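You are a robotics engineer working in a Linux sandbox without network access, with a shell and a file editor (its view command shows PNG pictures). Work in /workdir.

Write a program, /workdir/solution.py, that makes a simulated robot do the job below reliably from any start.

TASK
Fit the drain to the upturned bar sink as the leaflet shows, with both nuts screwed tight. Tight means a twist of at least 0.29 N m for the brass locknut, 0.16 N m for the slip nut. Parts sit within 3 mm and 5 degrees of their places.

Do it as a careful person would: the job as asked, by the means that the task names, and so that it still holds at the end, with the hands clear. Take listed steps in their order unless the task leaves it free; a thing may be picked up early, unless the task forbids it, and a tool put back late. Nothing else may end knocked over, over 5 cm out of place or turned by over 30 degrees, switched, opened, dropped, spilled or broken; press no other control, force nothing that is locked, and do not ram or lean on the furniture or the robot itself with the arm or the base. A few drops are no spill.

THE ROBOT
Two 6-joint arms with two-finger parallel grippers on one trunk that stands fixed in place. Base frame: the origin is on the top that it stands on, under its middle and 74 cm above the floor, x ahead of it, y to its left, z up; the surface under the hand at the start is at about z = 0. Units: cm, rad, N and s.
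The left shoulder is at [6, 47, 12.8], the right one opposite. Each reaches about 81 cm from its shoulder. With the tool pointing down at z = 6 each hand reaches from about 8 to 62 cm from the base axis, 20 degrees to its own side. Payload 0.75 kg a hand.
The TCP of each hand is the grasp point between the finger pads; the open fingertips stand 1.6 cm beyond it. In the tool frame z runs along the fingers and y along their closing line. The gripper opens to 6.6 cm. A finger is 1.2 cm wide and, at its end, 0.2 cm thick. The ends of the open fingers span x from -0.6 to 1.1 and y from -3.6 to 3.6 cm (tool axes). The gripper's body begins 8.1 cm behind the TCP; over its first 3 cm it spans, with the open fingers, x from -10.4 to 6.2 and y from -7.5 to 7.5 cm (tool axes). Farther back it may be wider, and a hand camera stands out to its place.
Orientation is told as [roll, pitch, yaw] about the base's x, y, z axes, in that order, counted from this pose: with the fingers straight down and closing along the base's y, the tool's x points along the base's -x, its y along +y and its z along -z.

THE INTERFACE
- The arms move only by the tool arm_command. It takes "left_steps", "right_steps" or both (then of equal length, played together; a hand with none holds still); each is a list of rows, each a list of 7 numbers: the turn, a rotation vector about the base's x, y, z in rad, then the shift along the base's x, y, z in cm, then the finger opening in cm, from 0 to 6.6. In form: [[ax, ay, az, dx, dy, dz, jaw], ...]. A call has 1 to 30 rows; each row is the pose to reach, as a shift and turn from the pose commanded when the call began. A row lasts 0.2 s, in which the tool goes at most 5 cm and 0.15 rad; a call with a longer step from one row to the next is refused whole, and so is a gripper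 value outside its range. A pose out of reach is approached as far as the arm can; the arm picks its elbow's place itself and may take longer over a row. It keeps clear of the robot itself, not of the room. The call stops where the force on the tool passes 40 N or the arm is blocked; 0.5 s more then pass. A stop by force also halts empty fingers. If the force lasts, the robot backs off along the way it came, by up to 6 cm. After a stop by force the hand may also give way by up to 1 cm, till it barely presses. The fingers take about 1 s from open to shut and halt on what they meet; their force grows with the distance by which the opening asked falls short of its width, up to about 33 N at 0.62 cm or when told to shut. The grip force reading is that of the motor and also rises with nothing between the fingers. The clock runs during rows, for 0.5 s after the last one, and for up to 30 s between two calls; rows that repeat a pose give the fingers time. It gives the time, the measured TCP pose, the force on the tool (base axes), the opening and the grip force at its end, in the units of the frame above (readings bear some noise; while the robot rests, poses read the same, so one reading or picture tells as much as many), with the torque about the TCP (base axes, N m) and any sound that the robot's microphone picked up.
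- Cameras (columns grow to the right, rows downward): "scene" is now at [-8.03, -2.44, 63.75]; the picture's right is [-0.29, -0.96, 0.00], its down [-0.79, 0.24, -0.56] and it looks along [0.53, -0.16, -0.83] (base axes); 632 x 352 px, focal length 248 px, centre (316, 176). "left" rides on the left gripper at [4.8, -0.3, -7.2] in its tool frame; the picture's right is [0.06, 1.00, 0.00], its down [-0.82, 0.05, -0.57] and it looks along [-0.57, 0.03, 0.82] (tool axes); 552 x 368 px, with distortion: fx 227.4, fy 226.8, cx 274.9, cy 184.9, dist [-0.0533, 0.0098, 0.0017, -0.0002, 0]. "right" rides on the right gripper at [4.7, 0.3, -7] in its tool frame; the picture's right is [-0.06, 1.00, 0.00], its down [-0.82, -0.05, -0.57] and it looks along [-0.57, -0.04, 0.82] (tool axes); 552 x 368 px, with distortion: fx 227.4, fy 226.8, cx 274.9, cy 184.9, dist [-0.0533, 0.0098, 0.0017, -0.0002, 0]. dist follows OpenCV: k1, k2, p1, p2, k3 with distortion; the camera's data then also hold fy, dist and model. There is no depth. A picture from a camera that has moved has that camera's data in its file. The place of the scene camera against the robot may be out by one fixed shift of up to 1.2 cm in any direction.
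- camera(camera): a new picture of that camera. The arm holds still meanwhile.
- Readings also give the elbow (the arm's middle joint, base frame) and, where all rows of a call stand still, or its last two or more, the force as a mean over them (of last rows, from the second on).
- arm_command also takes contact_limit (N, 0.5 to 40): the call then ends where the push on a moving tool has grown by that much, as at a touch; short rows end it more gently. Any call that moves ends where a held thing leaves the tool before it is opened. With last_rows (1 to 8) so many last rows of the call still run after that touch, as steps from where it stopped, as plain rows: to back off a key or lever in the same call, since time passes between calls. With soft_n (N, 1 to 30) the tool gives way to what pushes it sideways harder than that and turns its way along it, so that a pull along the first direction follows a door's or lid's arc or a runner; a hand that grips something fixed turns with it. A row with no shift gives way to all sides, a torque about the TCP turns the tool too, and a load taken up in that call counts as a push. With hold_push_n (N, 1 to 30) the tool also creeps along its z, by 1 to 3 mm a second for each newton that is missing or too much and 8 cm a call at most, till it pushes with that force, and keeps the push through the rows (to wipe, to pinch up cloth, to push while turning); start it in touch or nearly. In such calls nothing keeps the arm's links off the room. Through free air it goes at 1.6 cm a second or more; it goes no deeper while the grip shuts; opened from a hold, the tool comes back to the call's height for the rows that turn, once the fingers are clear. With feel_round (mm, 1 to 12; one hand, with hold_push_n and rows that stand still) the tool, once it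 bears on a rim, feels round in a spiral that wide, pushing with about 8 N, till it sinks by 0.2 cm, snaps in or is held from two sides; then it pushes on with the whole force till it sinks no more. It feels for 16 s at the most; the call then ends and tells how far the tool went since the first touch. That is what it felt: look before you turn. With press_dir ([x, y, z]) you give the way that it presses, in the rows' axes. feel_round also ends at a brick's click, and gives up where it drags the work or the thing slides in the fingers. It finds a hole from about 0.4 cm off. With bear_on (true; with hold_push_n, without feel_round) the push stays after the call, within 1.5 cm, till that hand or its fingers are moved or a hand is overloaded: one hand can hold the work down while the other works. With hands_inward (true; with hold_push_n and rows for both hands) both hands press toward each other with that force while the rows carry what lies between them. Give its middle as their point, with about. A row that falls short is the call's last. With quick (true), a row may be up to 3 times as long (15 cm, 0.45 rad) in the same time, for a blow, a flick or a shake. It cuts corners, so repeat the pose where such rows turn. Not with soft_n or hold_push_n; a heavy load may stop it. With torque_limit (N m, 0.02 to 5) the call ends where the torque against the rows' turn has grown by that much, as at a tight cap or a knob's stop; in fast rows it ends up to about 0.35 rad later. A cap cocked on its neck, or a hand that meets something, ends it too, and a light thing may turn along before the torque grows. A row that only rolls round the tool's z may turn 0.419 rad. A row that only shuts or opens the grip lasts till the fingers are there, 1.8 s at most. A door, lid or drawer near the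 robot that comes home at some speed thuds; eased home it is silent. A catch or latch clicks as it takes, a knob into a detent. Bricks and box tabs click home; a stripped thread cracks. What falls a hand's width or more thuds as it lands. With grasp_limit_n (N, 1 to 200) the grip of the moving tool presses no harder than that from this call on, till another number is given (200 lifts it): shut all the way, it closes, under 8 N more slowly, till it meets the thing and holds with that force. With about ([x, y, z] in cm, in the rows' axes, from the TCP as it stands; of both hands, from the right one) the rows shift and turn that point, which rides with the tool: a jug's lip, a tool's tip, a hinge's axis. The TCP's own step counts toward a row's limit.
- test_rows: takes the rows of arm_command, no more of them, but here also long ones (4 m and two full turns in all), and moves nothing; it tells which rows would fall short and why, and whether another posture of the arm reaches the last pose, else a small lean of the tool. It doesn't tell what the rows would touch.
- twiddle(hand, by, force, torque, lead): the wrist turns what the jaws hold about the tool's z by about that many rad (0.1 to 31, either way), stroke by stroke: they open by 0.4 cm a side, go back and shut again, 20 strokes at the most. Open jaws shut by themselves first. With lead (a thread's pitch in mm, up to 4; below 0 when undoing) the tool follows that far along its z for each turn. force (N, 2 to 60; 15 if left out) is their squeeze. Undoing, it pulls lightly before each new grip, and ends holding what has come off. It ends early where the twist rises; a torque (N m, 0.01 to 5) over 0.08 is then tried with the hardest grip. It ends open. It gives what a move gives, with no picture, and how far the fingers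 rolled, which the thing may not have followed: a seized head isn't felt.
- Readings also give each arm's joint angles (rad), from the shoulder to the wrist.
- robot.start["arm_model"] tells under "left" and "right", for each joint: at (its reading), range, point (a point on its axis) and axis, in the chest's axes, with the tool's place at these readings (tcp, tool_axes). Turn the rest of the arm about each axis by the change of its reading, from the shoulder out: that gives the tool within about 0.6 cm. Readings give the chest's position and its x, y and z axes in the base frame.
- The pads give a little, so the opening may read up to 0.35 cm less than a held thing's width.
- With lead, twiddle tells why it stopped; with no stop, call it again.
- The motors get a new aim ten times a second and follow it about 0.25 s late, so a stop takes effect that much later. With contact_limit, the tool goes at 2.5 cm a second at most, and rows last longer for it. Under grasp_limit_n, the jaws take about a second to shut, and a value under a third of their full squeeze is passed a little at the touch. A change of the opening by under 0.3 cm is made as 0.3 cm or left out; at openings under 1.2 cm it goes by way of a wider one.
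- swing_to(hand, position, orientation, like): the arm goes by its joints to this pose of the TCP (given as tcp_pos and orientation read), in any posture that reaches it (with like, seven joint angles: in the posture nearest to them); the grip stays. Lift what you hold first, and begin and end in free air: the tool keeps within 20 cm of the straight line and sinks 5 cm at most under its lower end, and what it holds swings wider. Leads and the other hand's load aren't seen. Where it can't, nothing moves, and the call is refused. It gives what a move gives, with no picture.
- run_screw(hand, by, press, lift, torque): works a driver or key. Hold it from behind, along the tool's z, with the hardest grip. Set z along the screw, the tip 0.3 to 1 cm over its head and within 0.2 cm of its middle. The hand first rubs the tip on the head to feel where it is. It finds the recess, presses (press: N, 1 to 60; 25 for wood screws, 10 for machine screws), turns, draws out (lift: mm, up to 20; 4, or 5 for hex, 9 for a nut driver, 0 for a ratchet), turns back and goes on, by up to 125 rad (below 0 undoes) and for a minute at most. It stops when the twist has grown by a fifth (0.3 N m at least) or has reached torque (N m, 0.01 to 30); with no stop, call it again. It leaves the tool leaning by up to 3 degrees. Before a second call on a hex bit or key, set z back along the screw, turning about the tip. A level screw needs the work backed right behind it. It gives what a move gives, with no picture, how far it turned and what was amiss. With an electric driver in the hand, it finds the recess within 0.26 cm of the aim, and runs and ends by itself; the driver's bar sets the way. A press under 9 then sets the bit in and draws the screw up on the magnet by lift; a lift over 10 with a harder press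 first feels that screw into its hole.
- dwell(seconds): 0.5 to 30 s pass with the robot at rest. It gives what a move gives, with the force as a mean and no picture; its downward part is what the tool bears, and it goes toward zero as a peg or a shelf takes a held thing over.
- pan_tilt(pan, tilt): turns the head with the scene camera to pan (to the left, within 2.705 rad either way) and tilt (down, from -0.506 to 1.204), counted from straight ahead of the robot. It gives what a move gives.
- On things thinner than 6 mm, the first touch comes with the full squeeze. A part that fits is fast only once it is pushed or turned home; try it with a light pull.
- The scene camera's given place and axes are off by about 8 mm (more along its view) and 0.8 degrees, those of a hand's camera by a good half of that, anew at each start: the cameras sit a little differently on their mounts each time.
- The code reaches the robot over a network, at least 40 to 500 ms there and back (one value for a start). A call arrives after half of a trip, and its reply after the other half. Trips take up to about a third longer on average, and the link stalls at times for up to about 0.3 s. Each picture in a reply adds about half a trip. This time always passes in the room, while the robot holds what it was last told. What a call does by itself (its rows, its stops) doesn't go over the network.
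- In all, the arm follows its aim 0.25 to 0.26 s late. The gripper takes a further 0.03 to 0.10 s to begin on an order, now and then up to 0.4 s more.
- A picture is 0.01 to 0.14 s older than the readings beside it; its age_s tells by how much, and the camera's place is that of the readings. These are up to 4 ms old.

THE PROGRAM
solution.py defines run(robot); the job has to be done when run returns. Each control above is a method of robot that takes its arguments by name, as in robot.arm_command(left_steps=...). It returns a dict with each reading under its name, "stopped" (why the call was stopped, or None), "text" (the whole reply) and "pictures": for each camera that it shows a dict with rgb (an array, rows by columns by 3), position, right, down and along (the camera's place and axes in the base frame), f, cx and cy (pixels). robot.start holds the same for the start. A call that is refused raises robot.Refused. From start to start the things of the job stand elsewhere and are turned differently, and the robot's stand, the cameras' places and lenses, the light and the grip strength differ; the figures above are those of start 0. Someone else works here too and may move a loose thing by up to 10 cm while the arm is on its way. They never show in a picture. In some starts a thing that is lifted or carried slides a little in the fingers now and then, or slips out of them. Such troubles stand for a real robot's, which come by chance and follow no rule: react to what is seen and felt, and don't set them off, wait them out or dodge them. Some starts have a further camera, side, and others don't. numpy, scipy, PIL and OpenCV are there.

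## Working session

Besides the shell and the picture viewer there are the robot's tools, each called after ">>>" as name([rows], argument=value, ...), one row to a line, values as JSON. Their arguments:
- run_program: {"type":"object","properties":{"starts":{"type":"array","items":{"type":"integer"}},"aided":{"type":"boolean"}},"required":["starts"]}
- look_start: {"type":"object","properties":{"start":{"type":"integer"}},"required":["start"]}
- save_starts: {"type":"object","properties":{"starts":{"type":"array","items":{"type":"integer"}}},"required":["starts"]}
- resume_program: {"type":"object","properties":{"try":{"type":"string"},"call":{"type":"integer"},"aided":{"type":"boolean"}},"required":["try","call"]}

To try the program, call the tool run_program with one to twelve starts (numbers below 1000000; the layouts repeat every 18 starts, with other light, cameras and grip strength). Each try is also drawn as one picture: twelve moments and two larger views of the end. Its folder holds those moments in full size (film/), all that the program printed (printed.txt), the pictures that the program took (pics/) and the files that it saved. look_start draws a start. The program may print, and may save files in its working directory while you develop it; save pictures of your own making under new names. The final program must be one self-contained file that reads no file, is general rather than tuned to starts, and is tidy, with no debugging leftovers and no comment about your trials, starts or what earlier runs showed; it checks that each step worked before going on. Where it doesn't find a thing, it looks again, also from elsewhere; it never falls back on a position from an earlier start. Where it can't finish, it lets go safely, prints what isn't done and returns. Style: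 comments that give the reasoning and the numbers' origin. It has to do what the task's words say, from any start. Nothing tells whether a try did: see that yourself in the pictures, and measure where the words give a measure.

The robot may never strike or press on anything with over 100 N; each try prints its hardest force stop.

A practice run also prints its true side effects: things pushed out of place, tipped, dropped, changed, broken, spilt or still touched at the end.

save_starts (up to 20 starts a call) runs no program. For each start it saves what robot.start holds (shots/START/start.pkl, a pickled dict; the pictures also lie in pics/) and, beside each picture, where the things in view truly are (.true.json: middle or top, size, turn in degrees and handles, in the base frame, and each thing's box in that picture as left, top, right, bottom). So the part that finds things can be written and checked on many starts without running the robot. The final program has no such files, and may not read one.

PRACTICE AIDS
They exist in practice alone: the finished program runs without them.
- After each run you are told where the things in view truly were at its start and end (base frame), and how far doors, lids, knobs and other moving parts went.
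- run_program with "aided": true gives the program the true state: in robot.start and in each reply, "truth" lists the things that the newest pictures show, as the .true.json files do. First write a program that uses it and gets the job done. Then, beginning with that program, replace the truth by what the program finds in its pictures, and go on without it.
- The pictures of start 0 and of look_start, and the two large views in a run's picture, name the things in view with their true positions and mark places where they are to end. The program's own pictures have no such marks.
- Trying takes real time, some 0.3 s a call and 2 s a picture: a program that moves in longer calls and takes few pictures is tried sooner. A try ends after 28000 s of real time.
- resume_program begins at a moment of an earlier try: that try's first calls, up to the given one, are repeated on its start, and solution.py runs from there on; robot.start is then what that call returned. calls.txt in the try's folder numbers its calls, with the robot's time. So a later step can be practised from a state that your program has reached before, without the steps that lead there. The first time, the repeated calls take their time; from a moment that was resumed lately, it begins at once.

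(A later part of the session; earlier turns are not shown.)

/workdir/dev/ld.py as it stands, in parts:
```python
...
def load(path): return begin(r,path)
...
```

>>> run_program(starts=[174,175,176,177,178,179,180,181,182,183,184,185])

```text
start 174: the program ran to its end; ended at 832 s after 481 calls; force stops 0; side effects: none; picture: runs/032_start174/film.png
truly, at the start (base frame, cm): rubber gasket middle [22.0, 22.5, 1.8], turned -90.0 degrees; friction ring middle [37.0, 22.5, 1.7], turned -90.0 degrees; pressure cup middle [48.6, -11.5, 2.6], turned -62.0 degrees; sealing washer middle [29.2, -36.2, 0.8], turned -110.0 degrees; flanged tailpiece middle [37.6, -51.0, 4.0], turned 98.0 degrees; brass locknut middle [34.1, -26.9, 0.6], turned 131.0 degrees; slip nut middle [33.5, 41.7, 0.8], turned -94.0 degrees; drain leaflet middle [56.7, 22.5, 13.3], turned -91.0 degrees
truly, at the end (base frame, cm): rubber gasket middle [27.4, -5.0, 11.4], turned -118.0 degrees; friction ring middle [27.5, -4.9, 11.7], turned -117.0 degrees; pressure cup middle [27.6, -5.1, 14.4], turned -29.0 degrees; flanged tailpiece middle [27.4, -5.0, 24.2], turned 172.0 degrees; brass locknut middle [27.5, -5.0, 17.5], turned -140.0 degrees; slip nut middle [27.5, -5.0, 20.1], turned 168.0 degrees; drain leaflet middle [56.7, 22.5, 13.3], turned -91.0 degrees
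The locknut is home; the wrist read 0.72 N m on it, where 0.29 N m is asked.
The slip nut is home; the wrist read 0.37 N m on it, where 0.16 N m is asked.
The drain is fitted: each part was seen in its place, and both nuts are tight.

start 175: the program ran to its end; ended at 697 s after 417 calls; force stops 0; side effects: none; picture: runs/032_start175/film.png
truly, at the start (base frame, cm): rubber gasket middle [17.0, 32.5, 1.8], turned -90.0 degrees; friction ring middle [32.0, 32.5, 1.7], turned -90.0 degrees; pressure cup middle [30.2, -32.4, 2.6], turned -158.0 degrees; sealing washer middle [18.2, -23.0, 0.8], turned -99.0 degrees; flanged tailpiece middle [36.1, -14.4, 4.0], turned -117.0 degrees; brass locknut middle [6.5, -31.3, 0.6], turned -107.0 degrees; slip nut middle [19.9, 50.4, 0.8], turned -9.0 degrees; drain leaflet middle [50.1, 31.8, 13.3], turned -91.0 degrees
truly, at the end (base frame, cm): rubber gasket middle [22.5, 5.1, 11.4], turned -147.0 degrees; friction ring middle [22.6, 5.0, 11.7], turned -160.0 degrees; pressure cup middle [22.5, 4.9, 14.4], turned -116.0 degrees; flanged tailpiece middle [22.5, 5.0, 24.2], turned -96.0 degrees; brass locknut middle [22.5, 5.0, 17.5], turned -28.0 degrees; slip nut middle [22.5, 5.0, 20.1], turned 9.0 degrees; drain leaflet middle [50.1, 31.8, 13.3], turned -91.0 degrees
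The locknut is home; the wrist read 0.77 N m on it, where 0.29 N m is asked.
The slip nut is home; the wrist read 1.24 N m on it, where 0.16 N m is asked.
The drain is fitted: each part was seen in its place, and both nuts are tight.

start 176: the program ran to its end; ended at 860 s after 479 calls; force stops 0; side effects: none; picture: runs/032_start176/film.png
truly, at the start (base frame, cm): rubber gasket middle [22.0, 27.5, 1.8], turned -90.0 degrees; friction ring middle [37.0, 27.5, 1.7], turned -90.0 degrees; pressure cup middle [45.9, -23.2, 2.6], turned 176.0 degrees; sealing washer middle [1.6, -23.5, 0.8], turned -14.0 degrees; flanged tailpiece middle [32.0, -42.4, 4.0], turned 81.0 degrees; brass locknut middle [23.7, -24.7, 0.6], turned 92.0 degrees; slip nut middle [26.2, 46.9, 0.8], turned -48.0 degrees; drain leaflet middle [54.9, 33.7, 13.3], turned -88.0 degrees
truly, at the end (base frame, cm): rubber gasket middle [27.4, 0.1, 11.4], turned 175.0 degrees; friction ring middle [27.5, 0.0, 11.7], turned -139.0 degrees; pressure cup middle [27.4, 0.0, 14.4], turned -149.0 degrees; flanged tailpiece middle [27.5, 0.0, 24.3], turned 55.0 degrees; brass locknut middle [27.5, 0.0, 17.5], turned 84.0 degrees; slip nut middle [27.5, 0.0, 20.1], turned -43.0 degrees; drain leaflet middle [54.9, 33.7, 13.3], turned -88.0 degrees
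The locknut is home; the wrist read 0.66 N m on it, where 0.29 N m is asked.
Going at it again: the tailpiece has slid in the fingers.
Going at it again: the tailpiece had to be set down for a better grasp.
Going at it again: the tailpiece had to be set down for a better grasp.
The slip nut is home; the wrist read 0.52 N m on it, where 0.16 N m is asked.
The drain is fitted: each part was seen in its place, and both nuts are tight.

start 177: the program ran to its end; ended at 692 s after 427 calls; force stops 0; side effects: none; picture: runs/032_start177/film.png
truly, at the start (base frame, cm): rubber gasket middle [27.0, 32.5, 1.8], turned -90.0 degrees; friction ring middle [42.0, 32.5, 1.7], turned -90.0 degrees; pressure cup middle [50.7, -20.1, 2.6], turned -32.0 degrees; sealing washer middle [54.1, -31.9, 0.8], turned -22.0 degrees; flanged tailpiece middle [29.8, -17.6, 4.0], turned 155.0 degrees; brass locknut middle [33.5, -33.1, 0.6], turned 175.0 degrees; slip nut middle [32.3, 50.1, 0.8], turned -117.0 degrees; drain leaflet middle [59.3, 21.2, 13.3], turned -91.0 degrees
truly, at the end (base frame, cm): rubber gasket middle [32.4, 5.0, 11.4], turned -127.0 degrees; friction ring middle [32.5, 5.1, 11.7], turned -137.0 degrees; pressure cup middle [32.3, 5.0, 14.4], turned 1.0 degrees; flanged tailpiece middle [32.5, 5.0, 24.3], turned 145.0 degrees; brass locknut middle [32.5, 5.0, 17.5], turned -147.0 degrees; slip nut middle [32.5, 5.0, 20.1], turned -5.0 degrees; drain leaflet middle [59.3, 21.2, 13.3], turned -91.0 degrees
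The locknut is home; the wrist read 0.60 N m on it, where 0.29 N m is asked.
Going at it again: the sealing washer is not where it was.
The slip nut is home; the wrist read 0.35 N m on it, where 0.16 N m is asked.
The drain is fitted: each part was seen in its place, and both nuts are tight.

start 178: the program ran to its end; ended at 821 s after 509 calls; force stops 0; side effects: none; picture: runs/032_start178/film.png
truly, at the start (base frame, cm): rubber gasket middle [27.0, 27.5, 1.8], turned -90.0 degrees; friction ring middle [42.0, 27.5, 1.7], turned -90.0 degrees; pressure cup middle [54.0, -4.3, 2.6], turned -156.0 degrees; sealing washer middle [48.0, -26.3, 0.8], turned 101.0 degrees; flanged tailpiece middle [57.3, -20.0, 4.0], turned 80.0 degrees; brass locknut middle [11.7, -23.8, 0.6], turned -34.0 degrees; slip nut middle [27.6, 49.6, 0.8], turned -68.0 degrees; drain leaflet middle [60.6, 35.5, 13.3], turned -93.0 degrees
truly, at the end (base frame, cm): rubber gasket middle [32.5, 0.0, 11.4], turned -100.0 degrees; friction ring middle [32.5, 0.1, 11.7], turned -113.0 degrees; pressure cup middle [32.5, 0.0, 14.4], turned -175.0 degrees; sealing washer middle [32.6, 0.0, 20.1], turned 132.0 degrees; flanged tailpiece middle [32.6, 0.0, 24.3], turned 109.0 degrees; brass locknut middle [32.5, 0.0, 17.5], turned 150.0 degrees; slip nut middle [32.5, 0.0, 20.1], turned 159.0 degrees; drain leaflet middle [60.6, 35.5, 13.3], turned -93.0 degrees
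The locknut is home; the wrist read 1.08 N m on it, where 0.29 N m is asked.
Going at it again: the fingers did not get astride the slip nut.
The slip nut is home; the wrist read 0.38 N m on it, where 0.16 N m is asked.
The drain is fitted: each part was seen in its place, and both nuts are tight.

start 179: the program ran to its end; ended at 708 s after 429 calls; force stops 0; side effects: none; picture: runs/032_start179/film.png
truly, at the start (base frame, cm): rubber gasket middle [22.0, 22.5, 1.8], turned -90.0 degrees; friction ring middle [37.0, 22.5, 1.7], turned -90.0 degrees; pressure cup middle [37.4, -30.6, 2.6], turned -21.0 degrees; sealing washer middle [8.6, -34.1, 0.8], turned 171.0 degrees; flanged tailpiece middle [41.4, -50.3, 4.0], turned -39.0 degrees; brass locknut middle [22.4, -44.3, 0.6], turned -73.0 degrees; slip nut middle [30.6, 34.1, 0.8], turned -114.0 degrees; drain leaflet middle [55.7, 18.3, 13.3], turned -90.0 degrees
truly, at the end (base frame, cm): rubber gasket middle [27.4, -5.0, 11.4], turned 150.0 degrees; friction ring middle [27.5, -5.0, 11.7], turned -119.0 degrees; pressure cup middle [27.5, -5.1, 14.4], turned 12.0 degrees; sealing washer middle [27.5, -5.0, 20.1], turned -115.0 degrees; flanged tailpiece middle [27.5, -5.1, 24.3], turned 25.0 degrees; brass locknut middle [27.5, -5.0, 17.5], turned -43.0 degrees; slip nut middle [27.5, -5.0, 20.1], turned -112.0 degrees; drain leaflet middle [55.7, 18.3, 13.3], turned -90.0 degrees
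The locknut is home; the wrist read 0.88 N m on it, where 0.29 N m is asked.
The slip nut is home; the wrist read 0.40 N m on it, where 0.16 N m is asked.
The drain is fitted: each part was seen in its place, and both nuts are tight.

start 180: the program ran to its end; ended at 778 s after 498 calls; force stops 0; side effects: none; picture: runs/032_start180/film.png
truly, at the start (base frame, cm): rubber gasket middle [27.0, 22.5, 1.8], turned -90.0 degrees; friction ring middle [42.0, 22.5, 1.7], turned -90.0 degrees; pressure cup middle [43.6, -35.3, 2.6], turned -83.0 degrees; sealing washer middle [17.9, -35.7, 0.8], turned 71.0 degrees; flanged tailpiece middle [38.9, -48.8, 4.0], turned 68.0 degrees; brass locknut middle [30.1, -33.8, 0.6], turned -110.0 degrees; slip nut middle [34.8, 33.9, 0.8], turned -61.0 degrees
truly, at the end (base frame, cm): rubber gasket middle [32.5, -4.9, 11.4], turned 33.0 degrees; friction ring middle [32.4, -5.0, 11.7], turned -102.0 degrees; pressure cup middle [32.6, -5.1, 14.4], turned -45.0 degrees; flanged tailpiece middle [32.5, -5.0, 24.3], turned 125.0 degrees; brass locknut middle [32.5, -5.0, 17.5], turned -105.0 degrees; slip nut middle [32.5, -5.0, 20.1], turned 170.0 degrees; drain leaflet middle [61.9, 24.9, 13.3], turned -93.0 degrees
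Going at it again: the rubber gasket slipped out of the fingers.
Going at it again: the rubber gasket slipped out of the fingers.
The locknut is home; the wrist read 0.71 N m on it, where 0.29 N m is asked.
The slip nut is home; the wrist read 0.72 N m on it, where 0.16 N m is asked.
The drain is fitted: each part was seen in its place, and both nuts are tight.

start 181: the program ran to its end; ended at 787 s after 466 calls; force stops 0; side effects: none; picture: runs/032_start181/film.png
truly, at the start (base frame, cm): rubber gasket middle [17.0, 27.5, 1.8], turned -90.0 degrees; friction ring middle [32.0, 27.5, 1.7], turned -90.0 degrees; pressure cup middle [40.9, -19.6, 2.6], turned -43.0 degrees; sealing washer middle [11.9, -22.0, 0.8], turned -1.0 degrees; flanged tailpiece middle [45.2, -35.7, 4.0], turned 119.0 degrees; brass locknut middle [23.3, -27.5, 0.6], turned 9.0 degrees; slip nut middle [24.4, 45.3, 0.8], turned 133.0 degrees; drain leaflet middle [50.3, 24.1, 13.3], turned -94.0 degrees
truly, at the end (base frame, cm): rubber gasket middle [22.6, 0.1, 11.4], turned -173.0 degrees; friction ring middle [22.5, 0.0, 11.7], turned -158.0 degrees; pressure cup middle [22.5, 0.1, 14.4], turned -11.0 degrees; flanged tailpiece middle [22.5, 0.0, 24.3], turned 170.0 degrees; brass locknut middle [22.5, 0.0, 17.5], turned -65.0 degrees; slip nut middle [22.5, 0.0, 20.1], turned 78.0 degrees; drain leaflet middle [50.3, 24.1, 13.3], turned -94.0 degrees
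Going at it again: the locknut is not where it was.
The locknut is home; the wrist read 0.77 N m on it, where 0.29 N m is asked.
The slip nut is home; the wrist read 0.38 N m on it, where 0.16 N m is asked.
The drain is fitted: each part was seen in its place, and both nuts are tight.

start 182: the program ran to its end; ended at 785 s after 492 calls; force stops 0; side effects: none; picture: runs/032_start182/film.png
truly, at the start (base frame, cm): rubber gasket middle [17.0, 27.5, 1.8], turned -90.0 degrees; friction ring middle [32.0, 27.5, 1.7], turned -90.0 degrees; pressure cup middle [19.7, -35.9, 2.6], turned 156.0 degrees; sealing washer middle [30.6, -17.2, 0.8], turned -106.0 degrees; flanged tailpiece middle [43.8, -7.3, 4.0], turned 40.0 degrees; brass locknut middle [17.1, -22.8, 0.6], turned 73.0 degrees; slip nut middle [23.7, 40.3, 0.8], turned -77.0 degrees; drain leaflet middle [50.8, 22.9, 13.3], turned -91.0 degrees
truly, at the end (base frame, cm): rubber gasket middle [22.4, 0.0, 11.4], turned -173.0 degrees; friction ring middle [22.6, 0.0, 11.7], turned -119.0 degrees; pressure cup middle [22.6, 0.0, 14.4], turned 67.0 degrees; flanged tailpiece middle [22.4, -0.1, 24.3], turned -16.0 degrees; brass locknut middle [22.5, 0.0, 17.5], turned -170.0 degrees; slip nut middle [22.5, 0.0, 20.1], turned -37.0 degrees; drain leaflet middle [50.8, 22.9, 13.3], turned -91.0 degrees
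Going at it again: the friction ring slipped out of the fingers.
The locknut is home; the wrist read 0.53 N m on it, where 0.29 N m is asked.
The slip nut is home; the wrist read 0.36 N m on it, where 0.16 N m is asked.
The drain is fitted: each part was seen in its place, and both nuts are tight.

start 183: the program ran to its end; ended at 659 s after 420 calls; force stops 0; side effects: none; picture: runs/032_start183/film.png
truly, at the start (base frame, cm): rubber gasket middle [27.0, 37.5, 1.8], turned -90.0 degrees; friction ring middle [42.0, 37.5, 1.7], turned -90.0 degrees; pressure cup middle [47.4, -21.0, 2.6], turned -122.0 degrees; sealing washer middle [17.7, -14.8, 0.8], turned -131.0 degrees; flanged tailpiece middle [34.1, -16.8, 4.0], turned 153.0 degrees; brass locknut middle [18.7, -24.9, 0.6], turned -167.0 degrees; slip nut middle [26.7, 54.3, 0.8], turned 70.0 degrees; drain leaflet middle [60.5, 35.9, 13.3], turned -86.0 degrees
truly, at the end (base frame, cm): rubber gasket middle [32.5, 10.1, 11.4], turned -153.0 degrees; friction ring middle [32.5, 10.0, 11.7], turned -147.0 degrees; pressure cup middle [32.4, 9.9, 14.4], turned -116.0 degrees; sealing washer middle [32.5, 10.0, 20.1], turned -97.0 degrees; flanged tailpiece middle [32.5, 10.0, 24.2], turned 139.0 degrees; brass locknut middle [32.5, 10.0, 17.5], turned 95.0 degrees; slip nut middle [32.5, 10.0, 20.1], turned -5.0 degrees; drain leaflet middle [60.5, 35.9, 13.3], turned -86.0 degrees
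The locknut is home; the wrist read 0.67 N m on it, where 0.29 N m is asked.
The slip nut is home; the wrist read 0.34 N m on it, where 0.16 N m is asked.
The drain is fitted: each part was seen in its place, and both nuts are tight.

start 184: the program ran to its end; ended at 657 s after 410 calls; force stops 0; side effects: none; picture: runs/032_start184/film.png
truly, at the start (base frame, cm): rubber gasket middle [22.0, 32.5, 1.8], turned -90.0 degrees; friction ring middle [37.0, 32.5, 1.7], turned -90.0 degrees; pressure cup middle [45.0, -19.8, 2.6], turned -42.0 degrees; sealing washer middle [21.5, -28.5, 0.8], turned -119.0 degrees; flanged tailpiece middle [32.5, -28.6, 4.0], turned -166.0 degrees; brass locknut middle [4.1, -10.0, 0.6], turned -54.0 degrees; slip nut middle [27.3, 49.8, 0.8], turned 137.0 degrees; drain leaflet middle [55.9, 39.7, 13.3], turned -90.0 degrees
truly, at the end (base frame, cm): rubber gasket middle [27.6, 5.0, 11.4], turned -160.0 degrees; friction ring middle [27.5, 5.0, 11.7], turned -153.0 degrees; pressure cup middle [27.4, 5.0, 14.4], turned -13.0 degrees; flanged tailpiece middle [27.5, 5.1, 24.2], turned -147.0 degrees; brass locknut middle [27.5, 5.0, 17.5], turned -170.0 degrees; slip nut middle [27.5, 5.0, 20.1], turned 64.0 degrees; drain leaflet middle [55.9, 39.7, 13.3], turned -90.0 degrees
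The locknut is home; the wrist read 0.53 N m on it, where 0.29 N m is asked.
The slip nut is home; the wrist read 0.64 N m on it, where 0.16 N m is asked.
The drain is fitted: each part was seen in its place, and both nuts are tight.

start 185: the program ran to its end; ended at 721 s after 420 calls; force stops 0; side effects: none; picture: runs/032_start185/film.png
truly, at the start (base frame, cm): rubber gasket middle [22.0, 22.5, 1.8], turned -90.0 degrees; friction ring middle [37.0, 22.5, 1.7], turned -90.0 degrees; pressure cup middle [47.0, -42.2, 2.6], turned -79.0 degrees; sealing washer middle [29.1, -43.8, 0.8], turned 43.0 degrees; flanged tailpiece middle [47.0, -30.5, 4.0], turned 20.0 degrees; slip nut middle [26.6, 38.7, 0.8], turned -130.0 degrees; drain leaflet middle [55.3, 30.1, 13.3], turned -92.0 degrees
truly, at the end (base frame, cm): rubber gasket middle [27.5, -5.0, 11.4], turned 153.0 degrees; friction ring middle [27.5, -4.9, 11.7], turned -123.0 degrees; pressure cup middle [27.5, -5.0, 14.4], turned -26.0 degrees; flanged tailpiece middle [27.5, -5.0, 24.2], turned 66.0 degrees; brass locknut middle [27.5, -5.0, 17.5], turned -1.0 degrees; slip nut middle [27.5, -5.0, 20.1], turned -123.0 degrees; drain leaflet middle [55.3, 30.1, 13.3], turned -92.0 degrees
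The locknut is home; the wrist read 0.69 N m on it, where 0.29 N m is asked.
The slip nut is home; the wrist read 0.34 N m on it, where 0.16 N m is asked.
The drain is fitted: each part was seen in its place, and both nuts are tight.
```

```bash
cd /workdir; cat dev/mont.py; ls runs/032_start174; ls runs/032_start174/pics | tail -5; ls runs/032_start174/film; tail -5 runs/032_start174/calls.txt; cat runs/032_start174/printed.txt
```

```text
import sys,cv2,numpy as np,glob
# usage: mont.py out cols scale rot files...
out,cols,sc,rot=sys.argv[1],int(sys.argv[2]),float(sys.argv[3]),int(sys.argv[4])
ims=[]
for f in sys.argv[5:]:
    im=cv2.imread(f)
    if rot: im=im[::-1,::-1].copy()
    im=cv2.resize(im,None,fx=sc,fy=sc,interpolation=cv2.INTER_CUBIC)
    cv2.putText(im,f.split('/')[-1][:-4],(5,18),0,0.55,(0,255,255),2)
    ims.append(im)
h=max(i.shape[0] for i in ims);w=max(i.shape[1] for i in ims)
ims=[cv2.copyMakeBorder(i,0,h-i.shape[0],0,w-i.shape[1],0) for i in ims]
while len(ims)%cols: ims.append(np.zeros_like(ims[0]))
cv2.imwrite(out,np.vstack([np.hstack(ims[i:i+cols]) for i in range(0,len(ims),cols)]))
calls.txt
film
film.png
pics
printed.txt
solution.py
494_right.png
504_right.json
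504_right.png
529_right.json
529_right.png
00_0s.png
01_23s.png
02_58s.png
03_110s.png
04_147s.png
05_202s.png
06_255s.png
07_359s.png
08_444s.png
09_548s.png
10_754s.png
11_832s.png
477 821.1 s arm_command
478 824.3 s arm_command
479 827.0 s arm_command
480 827.2 s camera
481 832.2 s arm_command
The locknut is home; the wrist read 0.72 N m on it, where 0.29 N m is asked.
The slip nut is home; the wrist read 0.37 N m on it, where 0.16 N m is asked.
The drain is fitted: each part was seen in its place, and both nuts are tight.
```

```bash
cd /workdir; cat > dev/check.py <<'EOF'
import sys,glob,cv2,numpy as np,subprocess,json
run=sys.argv[1]; last=[]; wash=[]
for d in sorted(glob.glob('runs/%s_start*'%run)):
    fs=sorted(f for f in glob.glob(d+'/pics/*.png') if 'scene' not in f)
    last.append(fs[-1])
    # pictures in which the blue washer lies on the sink axis at about z=20 with open fingers: the last one with much blue
    best=None
    for f in fs:
        im=cv2.imread(f).astype(int); b=(im[...,0]>im[...,2]+45)&(im[...,0]>im[...,1]+15)
        j=json.load(open(f[:-4]+'.json'))
        if b.sum()>500 and j['position'][2]>27:
            ys,xs=np.nonzero(b); best=(f,int(np.median(xs)),int(np.median(ys)),b.sum()) if best is None or b.sum()>0.6*best[3] else best
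    wash.append(best)
def tile(f,x,y,name,half=80):
    im=cv2.imread(f); im=cv2.copyMakeBorder(im,200,200,200,200,0)[y+200-half:y+200+half,x+200-half:x+200+half][::-1,::-1]
    im=cv2.resize(im,(320,320),interpolation=cv2.INTER_CUBIC); cv2.putText(im,name,(5,18),0,0.55,(0,255,255),2); return im
T=[tile(w[0],w[1],w[2],w[0].split('/')[1][4:]+' '+w[0].split('/')[-1][:-4]) for w in wash]
while len(T)%4: T.append(T[0]*0)
cv2.imwrite('tmp/wash_%s.png'%run,np.vstack([np.hstack(T[i:i+4]) for i in range(0,len(T),4)]))
T=[]
for f in last:
    im=cv2.resize(cv2.imread(f)[::-1,::-1],None,fx=0.7,fy=0.7,interpolation=cv2.INTER_AREA).copy(); cv2.putText(im,f.split('/')[1][4:],(5,18),0,0.55,(0,255,255),2); T.append(im)
while len(T)%4: T.append(T[0]*0)
cv2.imwrite('tmp/last_%s.png'%run,np.vstack([np.hstack(T[i:i+4]) for i in range(0,len(T),4)]))
EOF
python3 dev/check.py 032
```

```text
(no output)
```

View /workdir/tmp/wash_032.png

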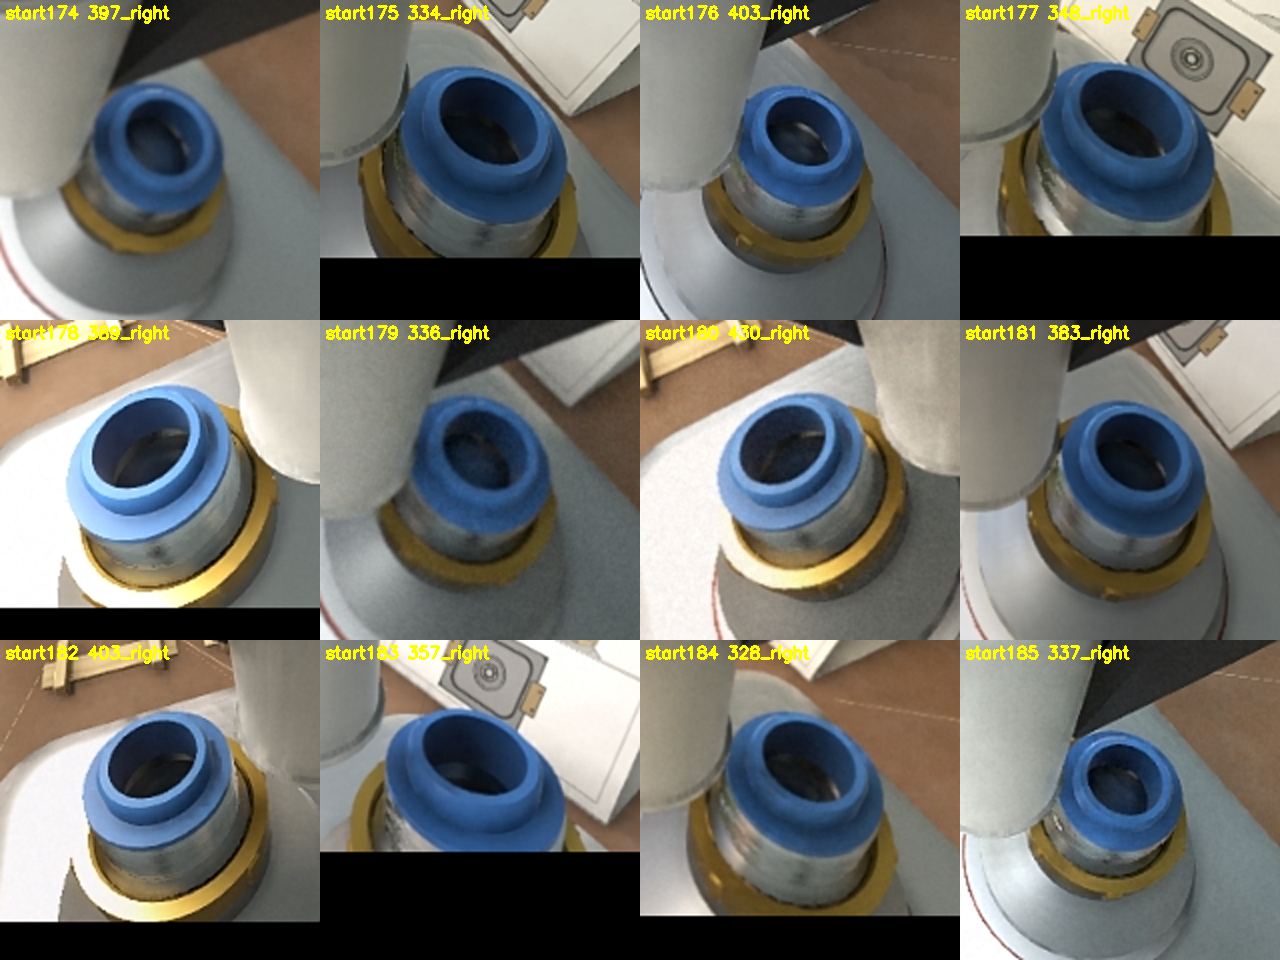

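View /workdir/tmp/last_032.png

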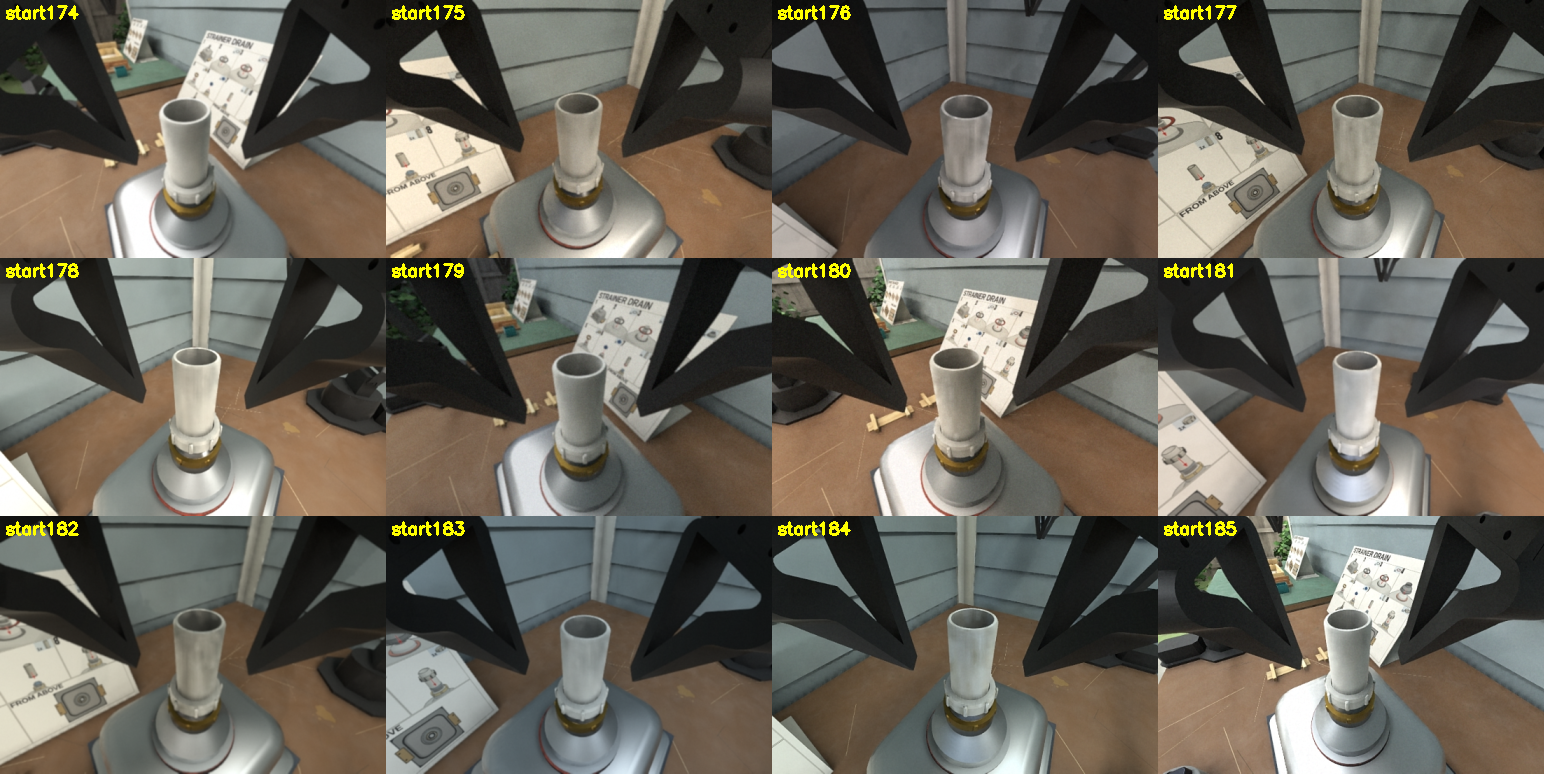

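View /workdir/runs/032_start176/film.png

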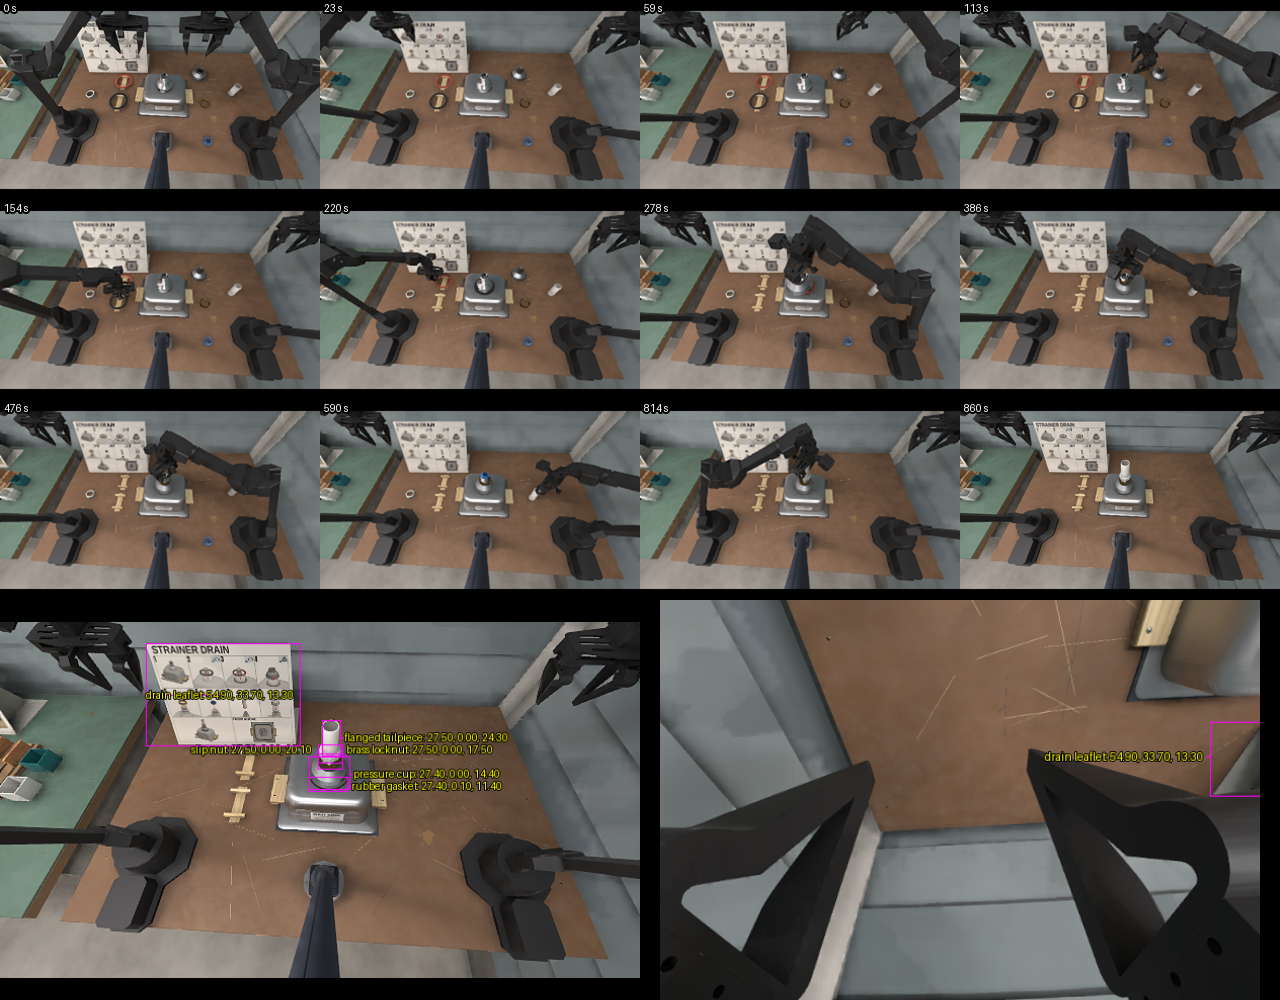

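>>> run_program(starts=[186,187,188,189,190,191,192,193,194,195,196,197])

```text
start 186: the program ran to its end; ended at 808 s after 467 calls; force stops 0; side effects: none; picture: runs/033_start186/film.png
truly, at the start (base frame, cm): rubber gasket middle [22.0, 27.5, 1.8], turned -90.0 degrees; friction ring middle [37.0, 27.5, 1.7], turned -90.0 degrees; pressure cup middle [50.2, -13.3, 2.6], turned -147.0 degrees; sealing washer middle [17.3, -23.2, 0.8], turned 18.0 degrees; flanged tailpiece middle [41.2, -39.1, 4.0], turned -134.0 degrees; brass locknut middle [8.4, -31.2, 0.6], turned -169.0 degrees; slip nut middle [32.4, 40.9, 0.8], turned -170.0 degrees; drain leaflet middle [55.8, 27.9, 13.3], turned -86.0 degrees
truly, at the end (base frame, cm): rubber gasket middle [27.5, 0.1, 11.4], turned -122.0 degrees; friction ring middle [27.6, 0.0, 11.7], turned -141.0 degrees; pressure cup middle [27.4, 0.0, 14.4], turned -121.0 degrees; flanged tailpiece middle [27.5, 0.0, 24.3], turned -83.0 degrees; brass locknut middle [27.5, 0.0, 17.5], turned -150.0 degrees; slip nut middle [27.5, 0.0, 20.1], turned 115.0 degrees; drain leaflet middle [55.8, 27.9, 13.3], turned -86.0 degrees
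Going at it again: the pressure cup is not where it was.
The locknut is home; the wrist read 0.90 N m on it, where 0.29 N m is asked.
The slip nut is home; the wrist read 0.34 N m on it, where 0.16 N m is asked.
The drain is fitted: each part was seen in its place, and both nuts are tight.

start 187: the program ran to its end; ended at 910 s after 491 calls; force stops 1, the hardest at 46 N; side effects: none; picture: runs/033_start187/film.png
truly, at the start (base frame, cm): rubber gasket middle [22.0, 37.5, 1.8], turned -90.0 degrees; friction ring middle [37.0, 37.5, 1.7], turned -90.0 degrees; pressure cup middle [30.4, -20.8, 2.6], turned 50.0 degrees; sealing washer middle [47.2, 2.7, 0.8], turned 31.0 degrees; flanged tailpiece middle [16.9, -12.4, 4.0], turned 7.0 degrees; slip nut middle [35.9, 58.5, 0.8], turned 119.0 degrees; drain leaflet middle [54.5, 34.9, 13.3], turned -89.0 degrees
truly, at the end (base frame, cm): rubber gasket middle [27.4, 10.0, 11.4], turned -147.0 degrees; friction ring middle [27.6, 10.0, 11.7], turned -151.0 degrees; pressure cup middle [27.5, 9.9, 14.4], turned 110.0 degrees; flanged tailpiece middle [27.5, 10.0, 24.2], turned 42.0 degrees; brass locknut middle [27.5, 10.0, 17.5], turned 103.0 degrees; slip nut middle [27.5, 10.0, 20.1], turned -49.0 degrees; drain leaflet middle [54.5, 34.9, 13.3], turned -89.0 degrees
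The locknut is home; the wrist read 0.74 N m on it, where 0.29 N m is asked.
Going at it again: the sealing washer slipped out of the fingers.
The slip nut is home; the wrist read 0.47 N m on it, where 0.16 N m is asked.
The drain is fitted: each part was seen in its place, and both nuts are tight.

start 188: the program ran to its end; ended at 692 s after 433 calls; force stops 0; side effects: none; picture: runs/033_start188/film.png
truly, at the start (base frame, cm): rubber gasket middle [22.0, 27.5, 1.8], turned -90.0 degrees; friction ring middle [37.0, 27.5, 1.7], turned -90.0 degrees; pressure cup middle [39.1, -33.2, 2.6], turned -142.0 degrees; sealing washer middle [2.2, -15.9, 0.8], turned -19.0 degrees; flanged tailpiece middle [40.1, -19.4, 4.0], turned 65.0 degrees; brass locknut middle [8.0, -32.8, 0.6], turned -150.0 degrees; slip nut middle [33.3, 48.8, 0.8], turned -49.0 degrees; drain leaflet middle [57.3, 20.7, 13.3], turned -90.0 degrees
truly, at the end (base frame, cm): rubber gasket middle [27.5, 0.1, 11.4], turned -166.0 degrees; friction ring middle [27.4, 0.0, 11.7], turned -155.0 degrees; pressure cup middle [27.4, -0.1, 14.4], turned -96.0 degrees; flanged tailpiece middle [27.5, 0.1, 24.2], turned 74.0 degrees; brass locknut middle [27.5, 0.0, 17.5], turned 71.0 degrees; slip nut middle [27.5, 0.0, 20.1], turned -84.0 degrees; drain leaflet middle [57.3, 20.7, 13.3], turned -90.0 degrees
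The locknut is home; the wrist read 0.81 N m on it, where 0.29 N m is asked.
The slip nut is home; the wrist read 0.33 N m on it, where 0.16 N m is asked.
The drain is fitted: each part was seen in its place, and both nuts are tight.

start 189: the program ran to its end; ended at 841 s after 494 calls; force stops 0; side effects: none; picture: runs/033_start189/film.png
truly, at the start (base frame, cm): rubber gasket middle [22.0, 27.5, 1.8], turned -90.0 degrees; friction ring middle [37.0, 27.5, 1.7], turned -90.0 degrees; pressure cup middle [51.6, -9.4, 2.6], turned -163.0 degrees; sealing washer middle [32.9, -25.2, 0.8], turned -62.0 degrees; flanged tailpiece middle [23.9, -39.0, 4.0], turned -14.0 degrees; brass locknut middle [2.9, -11.5, 0.6], turned -32.0 degrees; slip nut middle [21.5, 41.5, 0.8], turned -22.0 degrees; drain leaflet middle [57.1, 23.8, 13.3], turned -88.0 degrees
truly, at the end (base frame, cm): rubber gasket middle [27.5, -0.1, 11.4], turned 174.0 degrees; friction ring middle [27.5, 0.0, 11.7], turned -137.0 degrees; pressure cup middle [27.4, -0.1, 14.4], turned -137.0 degrees; flanged tailpiece middle [27.5, 0.1, 24.2], turned -120.0 degrees; brass locknut middle [27.5, 0.0, 17.5], turned 93.0 degrees; slip nut middle [27.5, 0.0, 20.1], turned 61.0 degrees; drain leaflet middle [57.1, 23.8, 13.3], turned -88.0 degrees
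Going at it again: the locknut slipped out of the fingers.
The locknut is home; the wrist read 1.10 N m on it, where 0.29 N m is asked.
Going at it again: the tailpiece is not where it was.
The slip nut is home; the wrist read 0.60 N m on it, where 0.16 N m is asked.
The drain is fitted: each part was seen in its place, and both nuts are tight.

start 190: the program ran to its end; ended at 1047 s after 524 calls; force stops 0; side effects: none; picture: runs/033_start190/film.png
truly, at the start (base frame, cm): rubber gasket middle [27.0, 27.5, 1.8], turned -90.0 degrees; friction ring middle [42.0, 27.5, 1.7], turned -90.0 degrees; pressure cup middle [50.9, -22.2, 2.6], turned -128.0 degrees; sealing washer middle [14.6, -23.8, 0.8], turned -66.0 degrees; flanged tailpiece middle [41.9, -45.5, 4.0], turned 65.0 degrees; brass locknut middle [31.4, -31.8, 0.6], turned -157.0 degrees; slip nut middle [39.4, 40.6, 0.8], turned -61.0 degrees
truly, at the end (base frame, cm): rubber gasket middle [32.5, 0.1, 11.4], turned -115.0 degrees; friction ring middle [32.6, 0.0, 11.7], turned -135.0 degrees; pressure cup middle [32.5, -0.1, 14.4], turned -97.0 degrees; flanged tailpiece middle [32.4, -0.1, 24.2], turned 129.0 degrees; brass locknut middle [32.5, 0.0, 17.5], turned -150.0 degrees; slip nut middle [32.5, 0.0, 20.1], turned -72.0 degrees; drain leaflet middle [60.8, 26.2, 13.3], turned -94.0 degrees
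The locknut is home; the wrist read 0.85 N m on it, where 0.29 N m is asked.
Going at it again: the fingers did not get astride the slip nut.
The slip nut is home; the wrist read 0.36 N m on it, where 0.16 N m is asked.
The drain is fitted: each part was seen in its place, and both nuts are tight.

start 191: the program ran to its end; ended at 764 s after 440 calls; force stops 0; side effects: none; picture: runs/033_start191/film.png
truly, at the start (base frame, cm): rubber gasket middle [27.0, 22.5, 1.8], turned -90.0 degrees; friction ring middle [42.0, 22.5, 1.7], turned -90.0 degrees; pressure cup middle [50.3, -29.3, 2.6], turned 32.0 degrees; sealing washer middle [48.3, -46.7, 0.8], turned 79.0 degrees; flanged tailpiece middle [22.5, -26.1, 4.0], turned 33.0 degrees; brass locknut middle [30.9, -29.4, 0.6], turned -89.0 degrees; slip nut middle [43.7, 41.2, 0.8], turned 132.0 degrees; drain leaflet middle [61.6, 28.8, 13.3], turned -86.0 degrees
truly, at the end (base frame, cm): rubber gasket middle [32.5, -5.0, 11.4], turned -115.0 degrees; friction ring middle [32.4, -5.1, 11.7], turned -102.0 degrees; pressure cup middle [32.3, -4.9, 14.4], turned 68.0 degrees; flanged tailpiece middle [32.5, -5.1, 24.3], turned 151.0 degrees; brass locknut middle [32.5, -5.0, 17.5], turned 165.0 degrees; slip nut middle [32.5, -5.0, 20.1], turned 107.0 degrees; drain leaflet middle [61.6, 28.8, 13.3], turned -86.0 degrees
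Going at it again: the pressure cup slipped out of the fingers.
The locknut is home; the wrist read 0.75 N m on it, where 0.29 N m is asked.
Going at it again: the tailpiece slipped out of the fingers.
The slip nut is home; the wrist read 0.35 N m on it, where 0.16 N m is asked.
The drain is fitted: each part was seen in its place, and both nuts are tight.

start 192: the program ran to its end; ended at 859 s after 529 calls; force stops 0; side effects: none; picture: runs/033_start192/film.png
truly, at the start (base frame, cm): rubber gasket middle [22.0, 22.5, 1.8], turned -90.0 degrees; friction ring middle [37.0, 22.5, 1.7], turned -90.0 degrees; pressure cup middle [48.6, -11.5, 2.6], turned -62.0 degrees; sealing washer middle [29.2, -36.2, 0.8], turned -110.0 degrees; flanged tailpiece middle [37.6, -51.0, 4.0], turned 98.0 degrees; brass locknut middle [34.1, -26.9, 0.6], turned 131.0 degrees; slip nut middle [33.5, 41.7, 0.8], turned -94.0 degrees; drain leaflet middle [56.7, 22.4, 13.3], turned -91.0 degrees
truly, at the end (base frame, cm): rubber gasket middle [27.5, -4.9, 11.4], turned -106.0 degrees; friction ring middle [27.5, -4.9, 11.7], turned 155.0 degrees; pressure cup middle [27.5, -5.0, 14.4], turned -40.0 degrees; sealing washer middle [27.5, -5.0, 20.1], turned -72.0 degrees; flanged tailpiece middle [27.5, -5.1, 24.3], turned 162.0 degrees; brass locknut middle [27.5, -5.0, 17.5], turned -138.0 degrees; slip nut middle [27.5, -5.0, 20.1], turned -133.0 degrees; drain leaflet middle [56.7, 22.4, 13.3], turned -91.0 degrees
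Going at it again: the friction ring slipped out of the fingers.
Going at it again: the pressure cup slipped out of the fingers.
The locknut is home; the wrist read 0.91 N m on it, where 0.29 N m is asked.
Going at it again: the tailpiece slipped out of the fingers.
The slip nut is home; the wrist read 0.35 N m on it, where 0.16 N m is asked.
The drain is fitted: each part was seen in its place, and both nuts are tight.

start 193: the program ran to its end; ended at 783 s after 461 calls; force stops 0; side effects: none; picture: runs/033_start193/film.png
truly, at the start (base frame, cm): rubber gasket middle [17.0, 32.5, 1.8], turned -90.0 degrees; friction ring middle [32.0, 32.5, 1.7], turned -90.0 degrees; pressure cup middle [30.2, -32.4, 2.6], turned -158.0 degrees; sealing washer middle [18.2, -23.0, 0.8], turned -99.0 degrees; flanged tailpiece middle [36.1, -14.4, 4.0], turned -117.0 degrees; brass locknut middle [6.5, -31.3, 0.6], turned -107.0 degrees; slip nut middle [19.9, 50.4, 0.8], turned -9.0 degrees; drain leaflet middle [50.1, 31.8, 13.3], turned -91.0 degrees
truly, at the end (base frame, cm): rubber gasket middle [22.5, 4.9, 11.4], turned -150.0 degrees; friction ring middle [22.5, 5.1, 11.7], turned -162.0 degrees; pressure cup middle [22.3, 5.0, 14.4], turned -117.0 degrees; flanged tailpiece middle [22.5, 5.0, 24.2], turned -96.0 degrees; brass locknut middle [22.5, 5.0, 17.5], turned 54.0 degrees; slip nut middle [22.5, 5.0, 20.1], turned 171.0 degrees; drain leaflet middle [50.1, 31.8, 13.3], turned -91.0 degrees
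The locknut is home; the wrist read 0.93 N m on it, where 0.29 N m is asked.
The slip nut is home; the wrist read 0.62 N m on it, where 0.16 N m is asked.
The drain is fitted: each part was seen in its place, and both nuts are tight.

start 194: the program ran to its end; ended at 834 s after 472 calls; force stops 0; side effects: none; picture: runs/033_start194/film.png
truly, at the start (base frame, cm): rubber gasket middle [22.0, 27.5, 1.8], turned -90.0 degrees; friction ring middle [37.0, 27.5, 1.7], turned -90.0 degrees; pressure cup middle [45.9, -23.2, 2.6], turned 176.0 degrees; flanged tailpiece middle [32.0, -42.4, 4.0], turned 81.0 degrees; brass locknut middle [23.7, -24.7, 0.6], turned 92.0 degrees; slip nut middle [26.2, 46.9, 0.8], turned -48.0 degrees; drain leaflet middle [54.9, 33.7, 13.3], turned -88.0 degrees
truly, at the end (base frame, cm): rubber gasket middle [27.4, -0.1, 11.4], turned 173.0 degrees; friction ring middle [27.5, 0.0, 11.7], turned -134.0 degrees; pressure cup middle [27.6, 0.0, 14.4], turned -149.0 degrees; flanged tailpiece middle [27.5, -0.1, 24.3], turned -54.0 degrees; brass locknut middle [27.5, 0.0, 17.5], turned 36.0 degrees; slip nut middle [27.5, 0.0, 20.1], turned -43.0 degrees; drain leaflet middle [54.9, 33.7, 13.3], turned -88.0 degrees
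The locknut is home; the wrist read 1.33 N m on it, where 0.29 N m is asked.
The slip nut is home; the wrist read 0.36 N m on it, where 0.16 N m is asked.
The drain is fitted: each part was seen in its place, and both nuts are tight.

start 195: the program ran to its end; ended at 716 s after 436 calls; force stops 0; side effects: none; picture: runs/033_start195/film.png
truly, at the start (base frame, cm): rubber gasket middle [27.0, 32.5, 1.8], turned -90.0 degrees; friction ring middle [42.0, 32.5, 1.7], turned -90.0 degrees; pressure cup middle [50.7, -20.1, 2.6], turned -32.0 degrees; sealing washer middle [54.1, -31.9, 0.8], turned -22.0 degrees; flanged tailpiece middle [29.8, -17.6, 4.0], turned 155.0 degrees; brass locknut middle [33.5, -33.1, 0.6], turned 175.0 degrees; slip nut middle [32.3, 50.1, 0.8], turned -117.0 degrees; drain leaflet middle [59.3, 21.2, 13.3], turned -91.0 degrees
truly, at the end (base frame, cm): rubber gasket middle [32.5, 5.0, 11.4], turned -138.0 degrees; friction ring middle [32.4, 5.0, 11.7], turned -147.0 degrees; pressure cup middle [32.4, 5.0, 14.4], turned 4.0 degrees; flanged tailpiece middle [32.5, 5.1, 24.3], turned 140.0 degrees; brass locknut middle [32.5, 5.0, 17.5], turned 164.0 degrees; slip nut middle [32.5, 5.0, 20.1], turned 126.0 degrees; drain leaflet middle [59.3, 21.2, 13.3], turned -91.0 degrees
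Going at it again: the pressure cup slipped out of the fingers.
The locknut is home; the wrist read 0.55 N m on it, where 0.29 N m is asked.
The slip nut is home; the wrist read 0.34 N m on it, where 0.16 N m is asked.
The drain is fitted: each part was seen in its place, and both nuts are tight.

start 196: the program ran to its end; ended at 1007 s after 515 calls; force stops 0; side effects: none; picture: runs/033_start196/film.png
truly, at the start (base frame, cm): rubber gasket middle [27.0, 27.5, 1.8], turned -90.0 degrees; friction ring middle [42.0, 27.5, 1.7], turned -90.0 degrees; pressure cup middle [54.0, -4.3, 2.6], turned -156.0 degrees; sealing washer middle [48.0, -26.3, 0.8], turned 101.0 degrees; flanged tailpiece middle [57.3, -20.0, 4.0], turned 80.0 degrees; brass locknut middle [11.7, -23.8, 0.6], turned -34.0 degrees; slip nut middle [27.6, 49.6, 0.8], turned -68.0 degrees; drain leaflet middle [60.6, 35.5, 13.3], turned -93.0 degrees
truly, at the end (base frame, cm): rubber gasket middle [32.5, -0.1, 11.4], turned -98.0 degrees; friction ring middle [32.5, 0.0, 11.7], turned -117.0 degrees; pressure cup middle [32.5, 0.0, 14.4], turned -140.0 degrees; sealing washer middle [32.4, 0.0, 20.1], turned 133.0 degrees; flanged tailpiece middle [32.4, -0.1, 24.2], turned 118.0 degrees; brass locknut middle [32.5, 0.0, 17.5], turned -136.0 degrees; slip nut middle [32.5, 0.0, 20.1], turned 164.0 degrees; drain leaflet middle [60.6, 35.5, 13.3], turned -93.0 degrees
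Going at it again: the pressure cup is not where it was.
Going at it again: the fingers did not get astride the locknut.
The locknut is home; the wrist read 0.94 N m on it, where 0.29 N m is asked.
The slip nut is home; the wrist read 0.53 N m on it, where 0.16 N m is asked.
The drain is fitted: each part was seen in its place, and both nuts are tight.

start 197: the program ran to its end; ended at 765 s after 441 calls; force stops 0; side effects: none; picture: runs/033_start197/film.png
truly, at the start (base frame, cm): rubber gasket middle [22.0, 22.5, 1.8], turned -90.0 degrees; friction ring middle [37.0, 22.5, 1.7], turned -90.0 degrees; pressure cup middle [37.4, -30.6, 2.6], turned -21.0 degrees; sealing washer middle [8.6, -34.1, 0.8], turned 171.0 degrees; flanged tailpiece middle [41.4, -50.3, 4.0], turned -39.0 degrees; brass locknut middle [22.4, -44.3, 0.6], turned -73.0 degrees; slip nut middle [30.6, 34.1, 0.8], turned -114.0 degrees; drain leaflet middle [55.7, 18.3, 13.3], turned -90.0 degrees
truly, at the end (base frame, cm): rubber gasket middle [27.4, -5.0, 11.4], turned 161.0 degrees; friction ring middle [27.5, -5.0, 11.7], turned -119.0 degrees; pressure cup middle [27.4, -5.0, 14.4], turned 12.0 degrees; flanged tailpiece middle [27.5, -5.1, 24.2], turned 31.0 degrees; brass locknut middle [27.5, -5.0, 17.5], turned -43.0 degrees; slip nut middle [27.5, -5.0, 20.1], turned -114.0 degrees; drain leaflet middle [55.7, 18.3, 13.3], turned -90.0 degrees
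The locknut is home; the wrist read 0.68 N m on it, where 0.29 N m is asked.
The slip nut is home; the wrist read 0.90 N m on it, where 0.16 N m is asked.
The drain is fitted: each part was seen in its place, and both nuts are tight.
```

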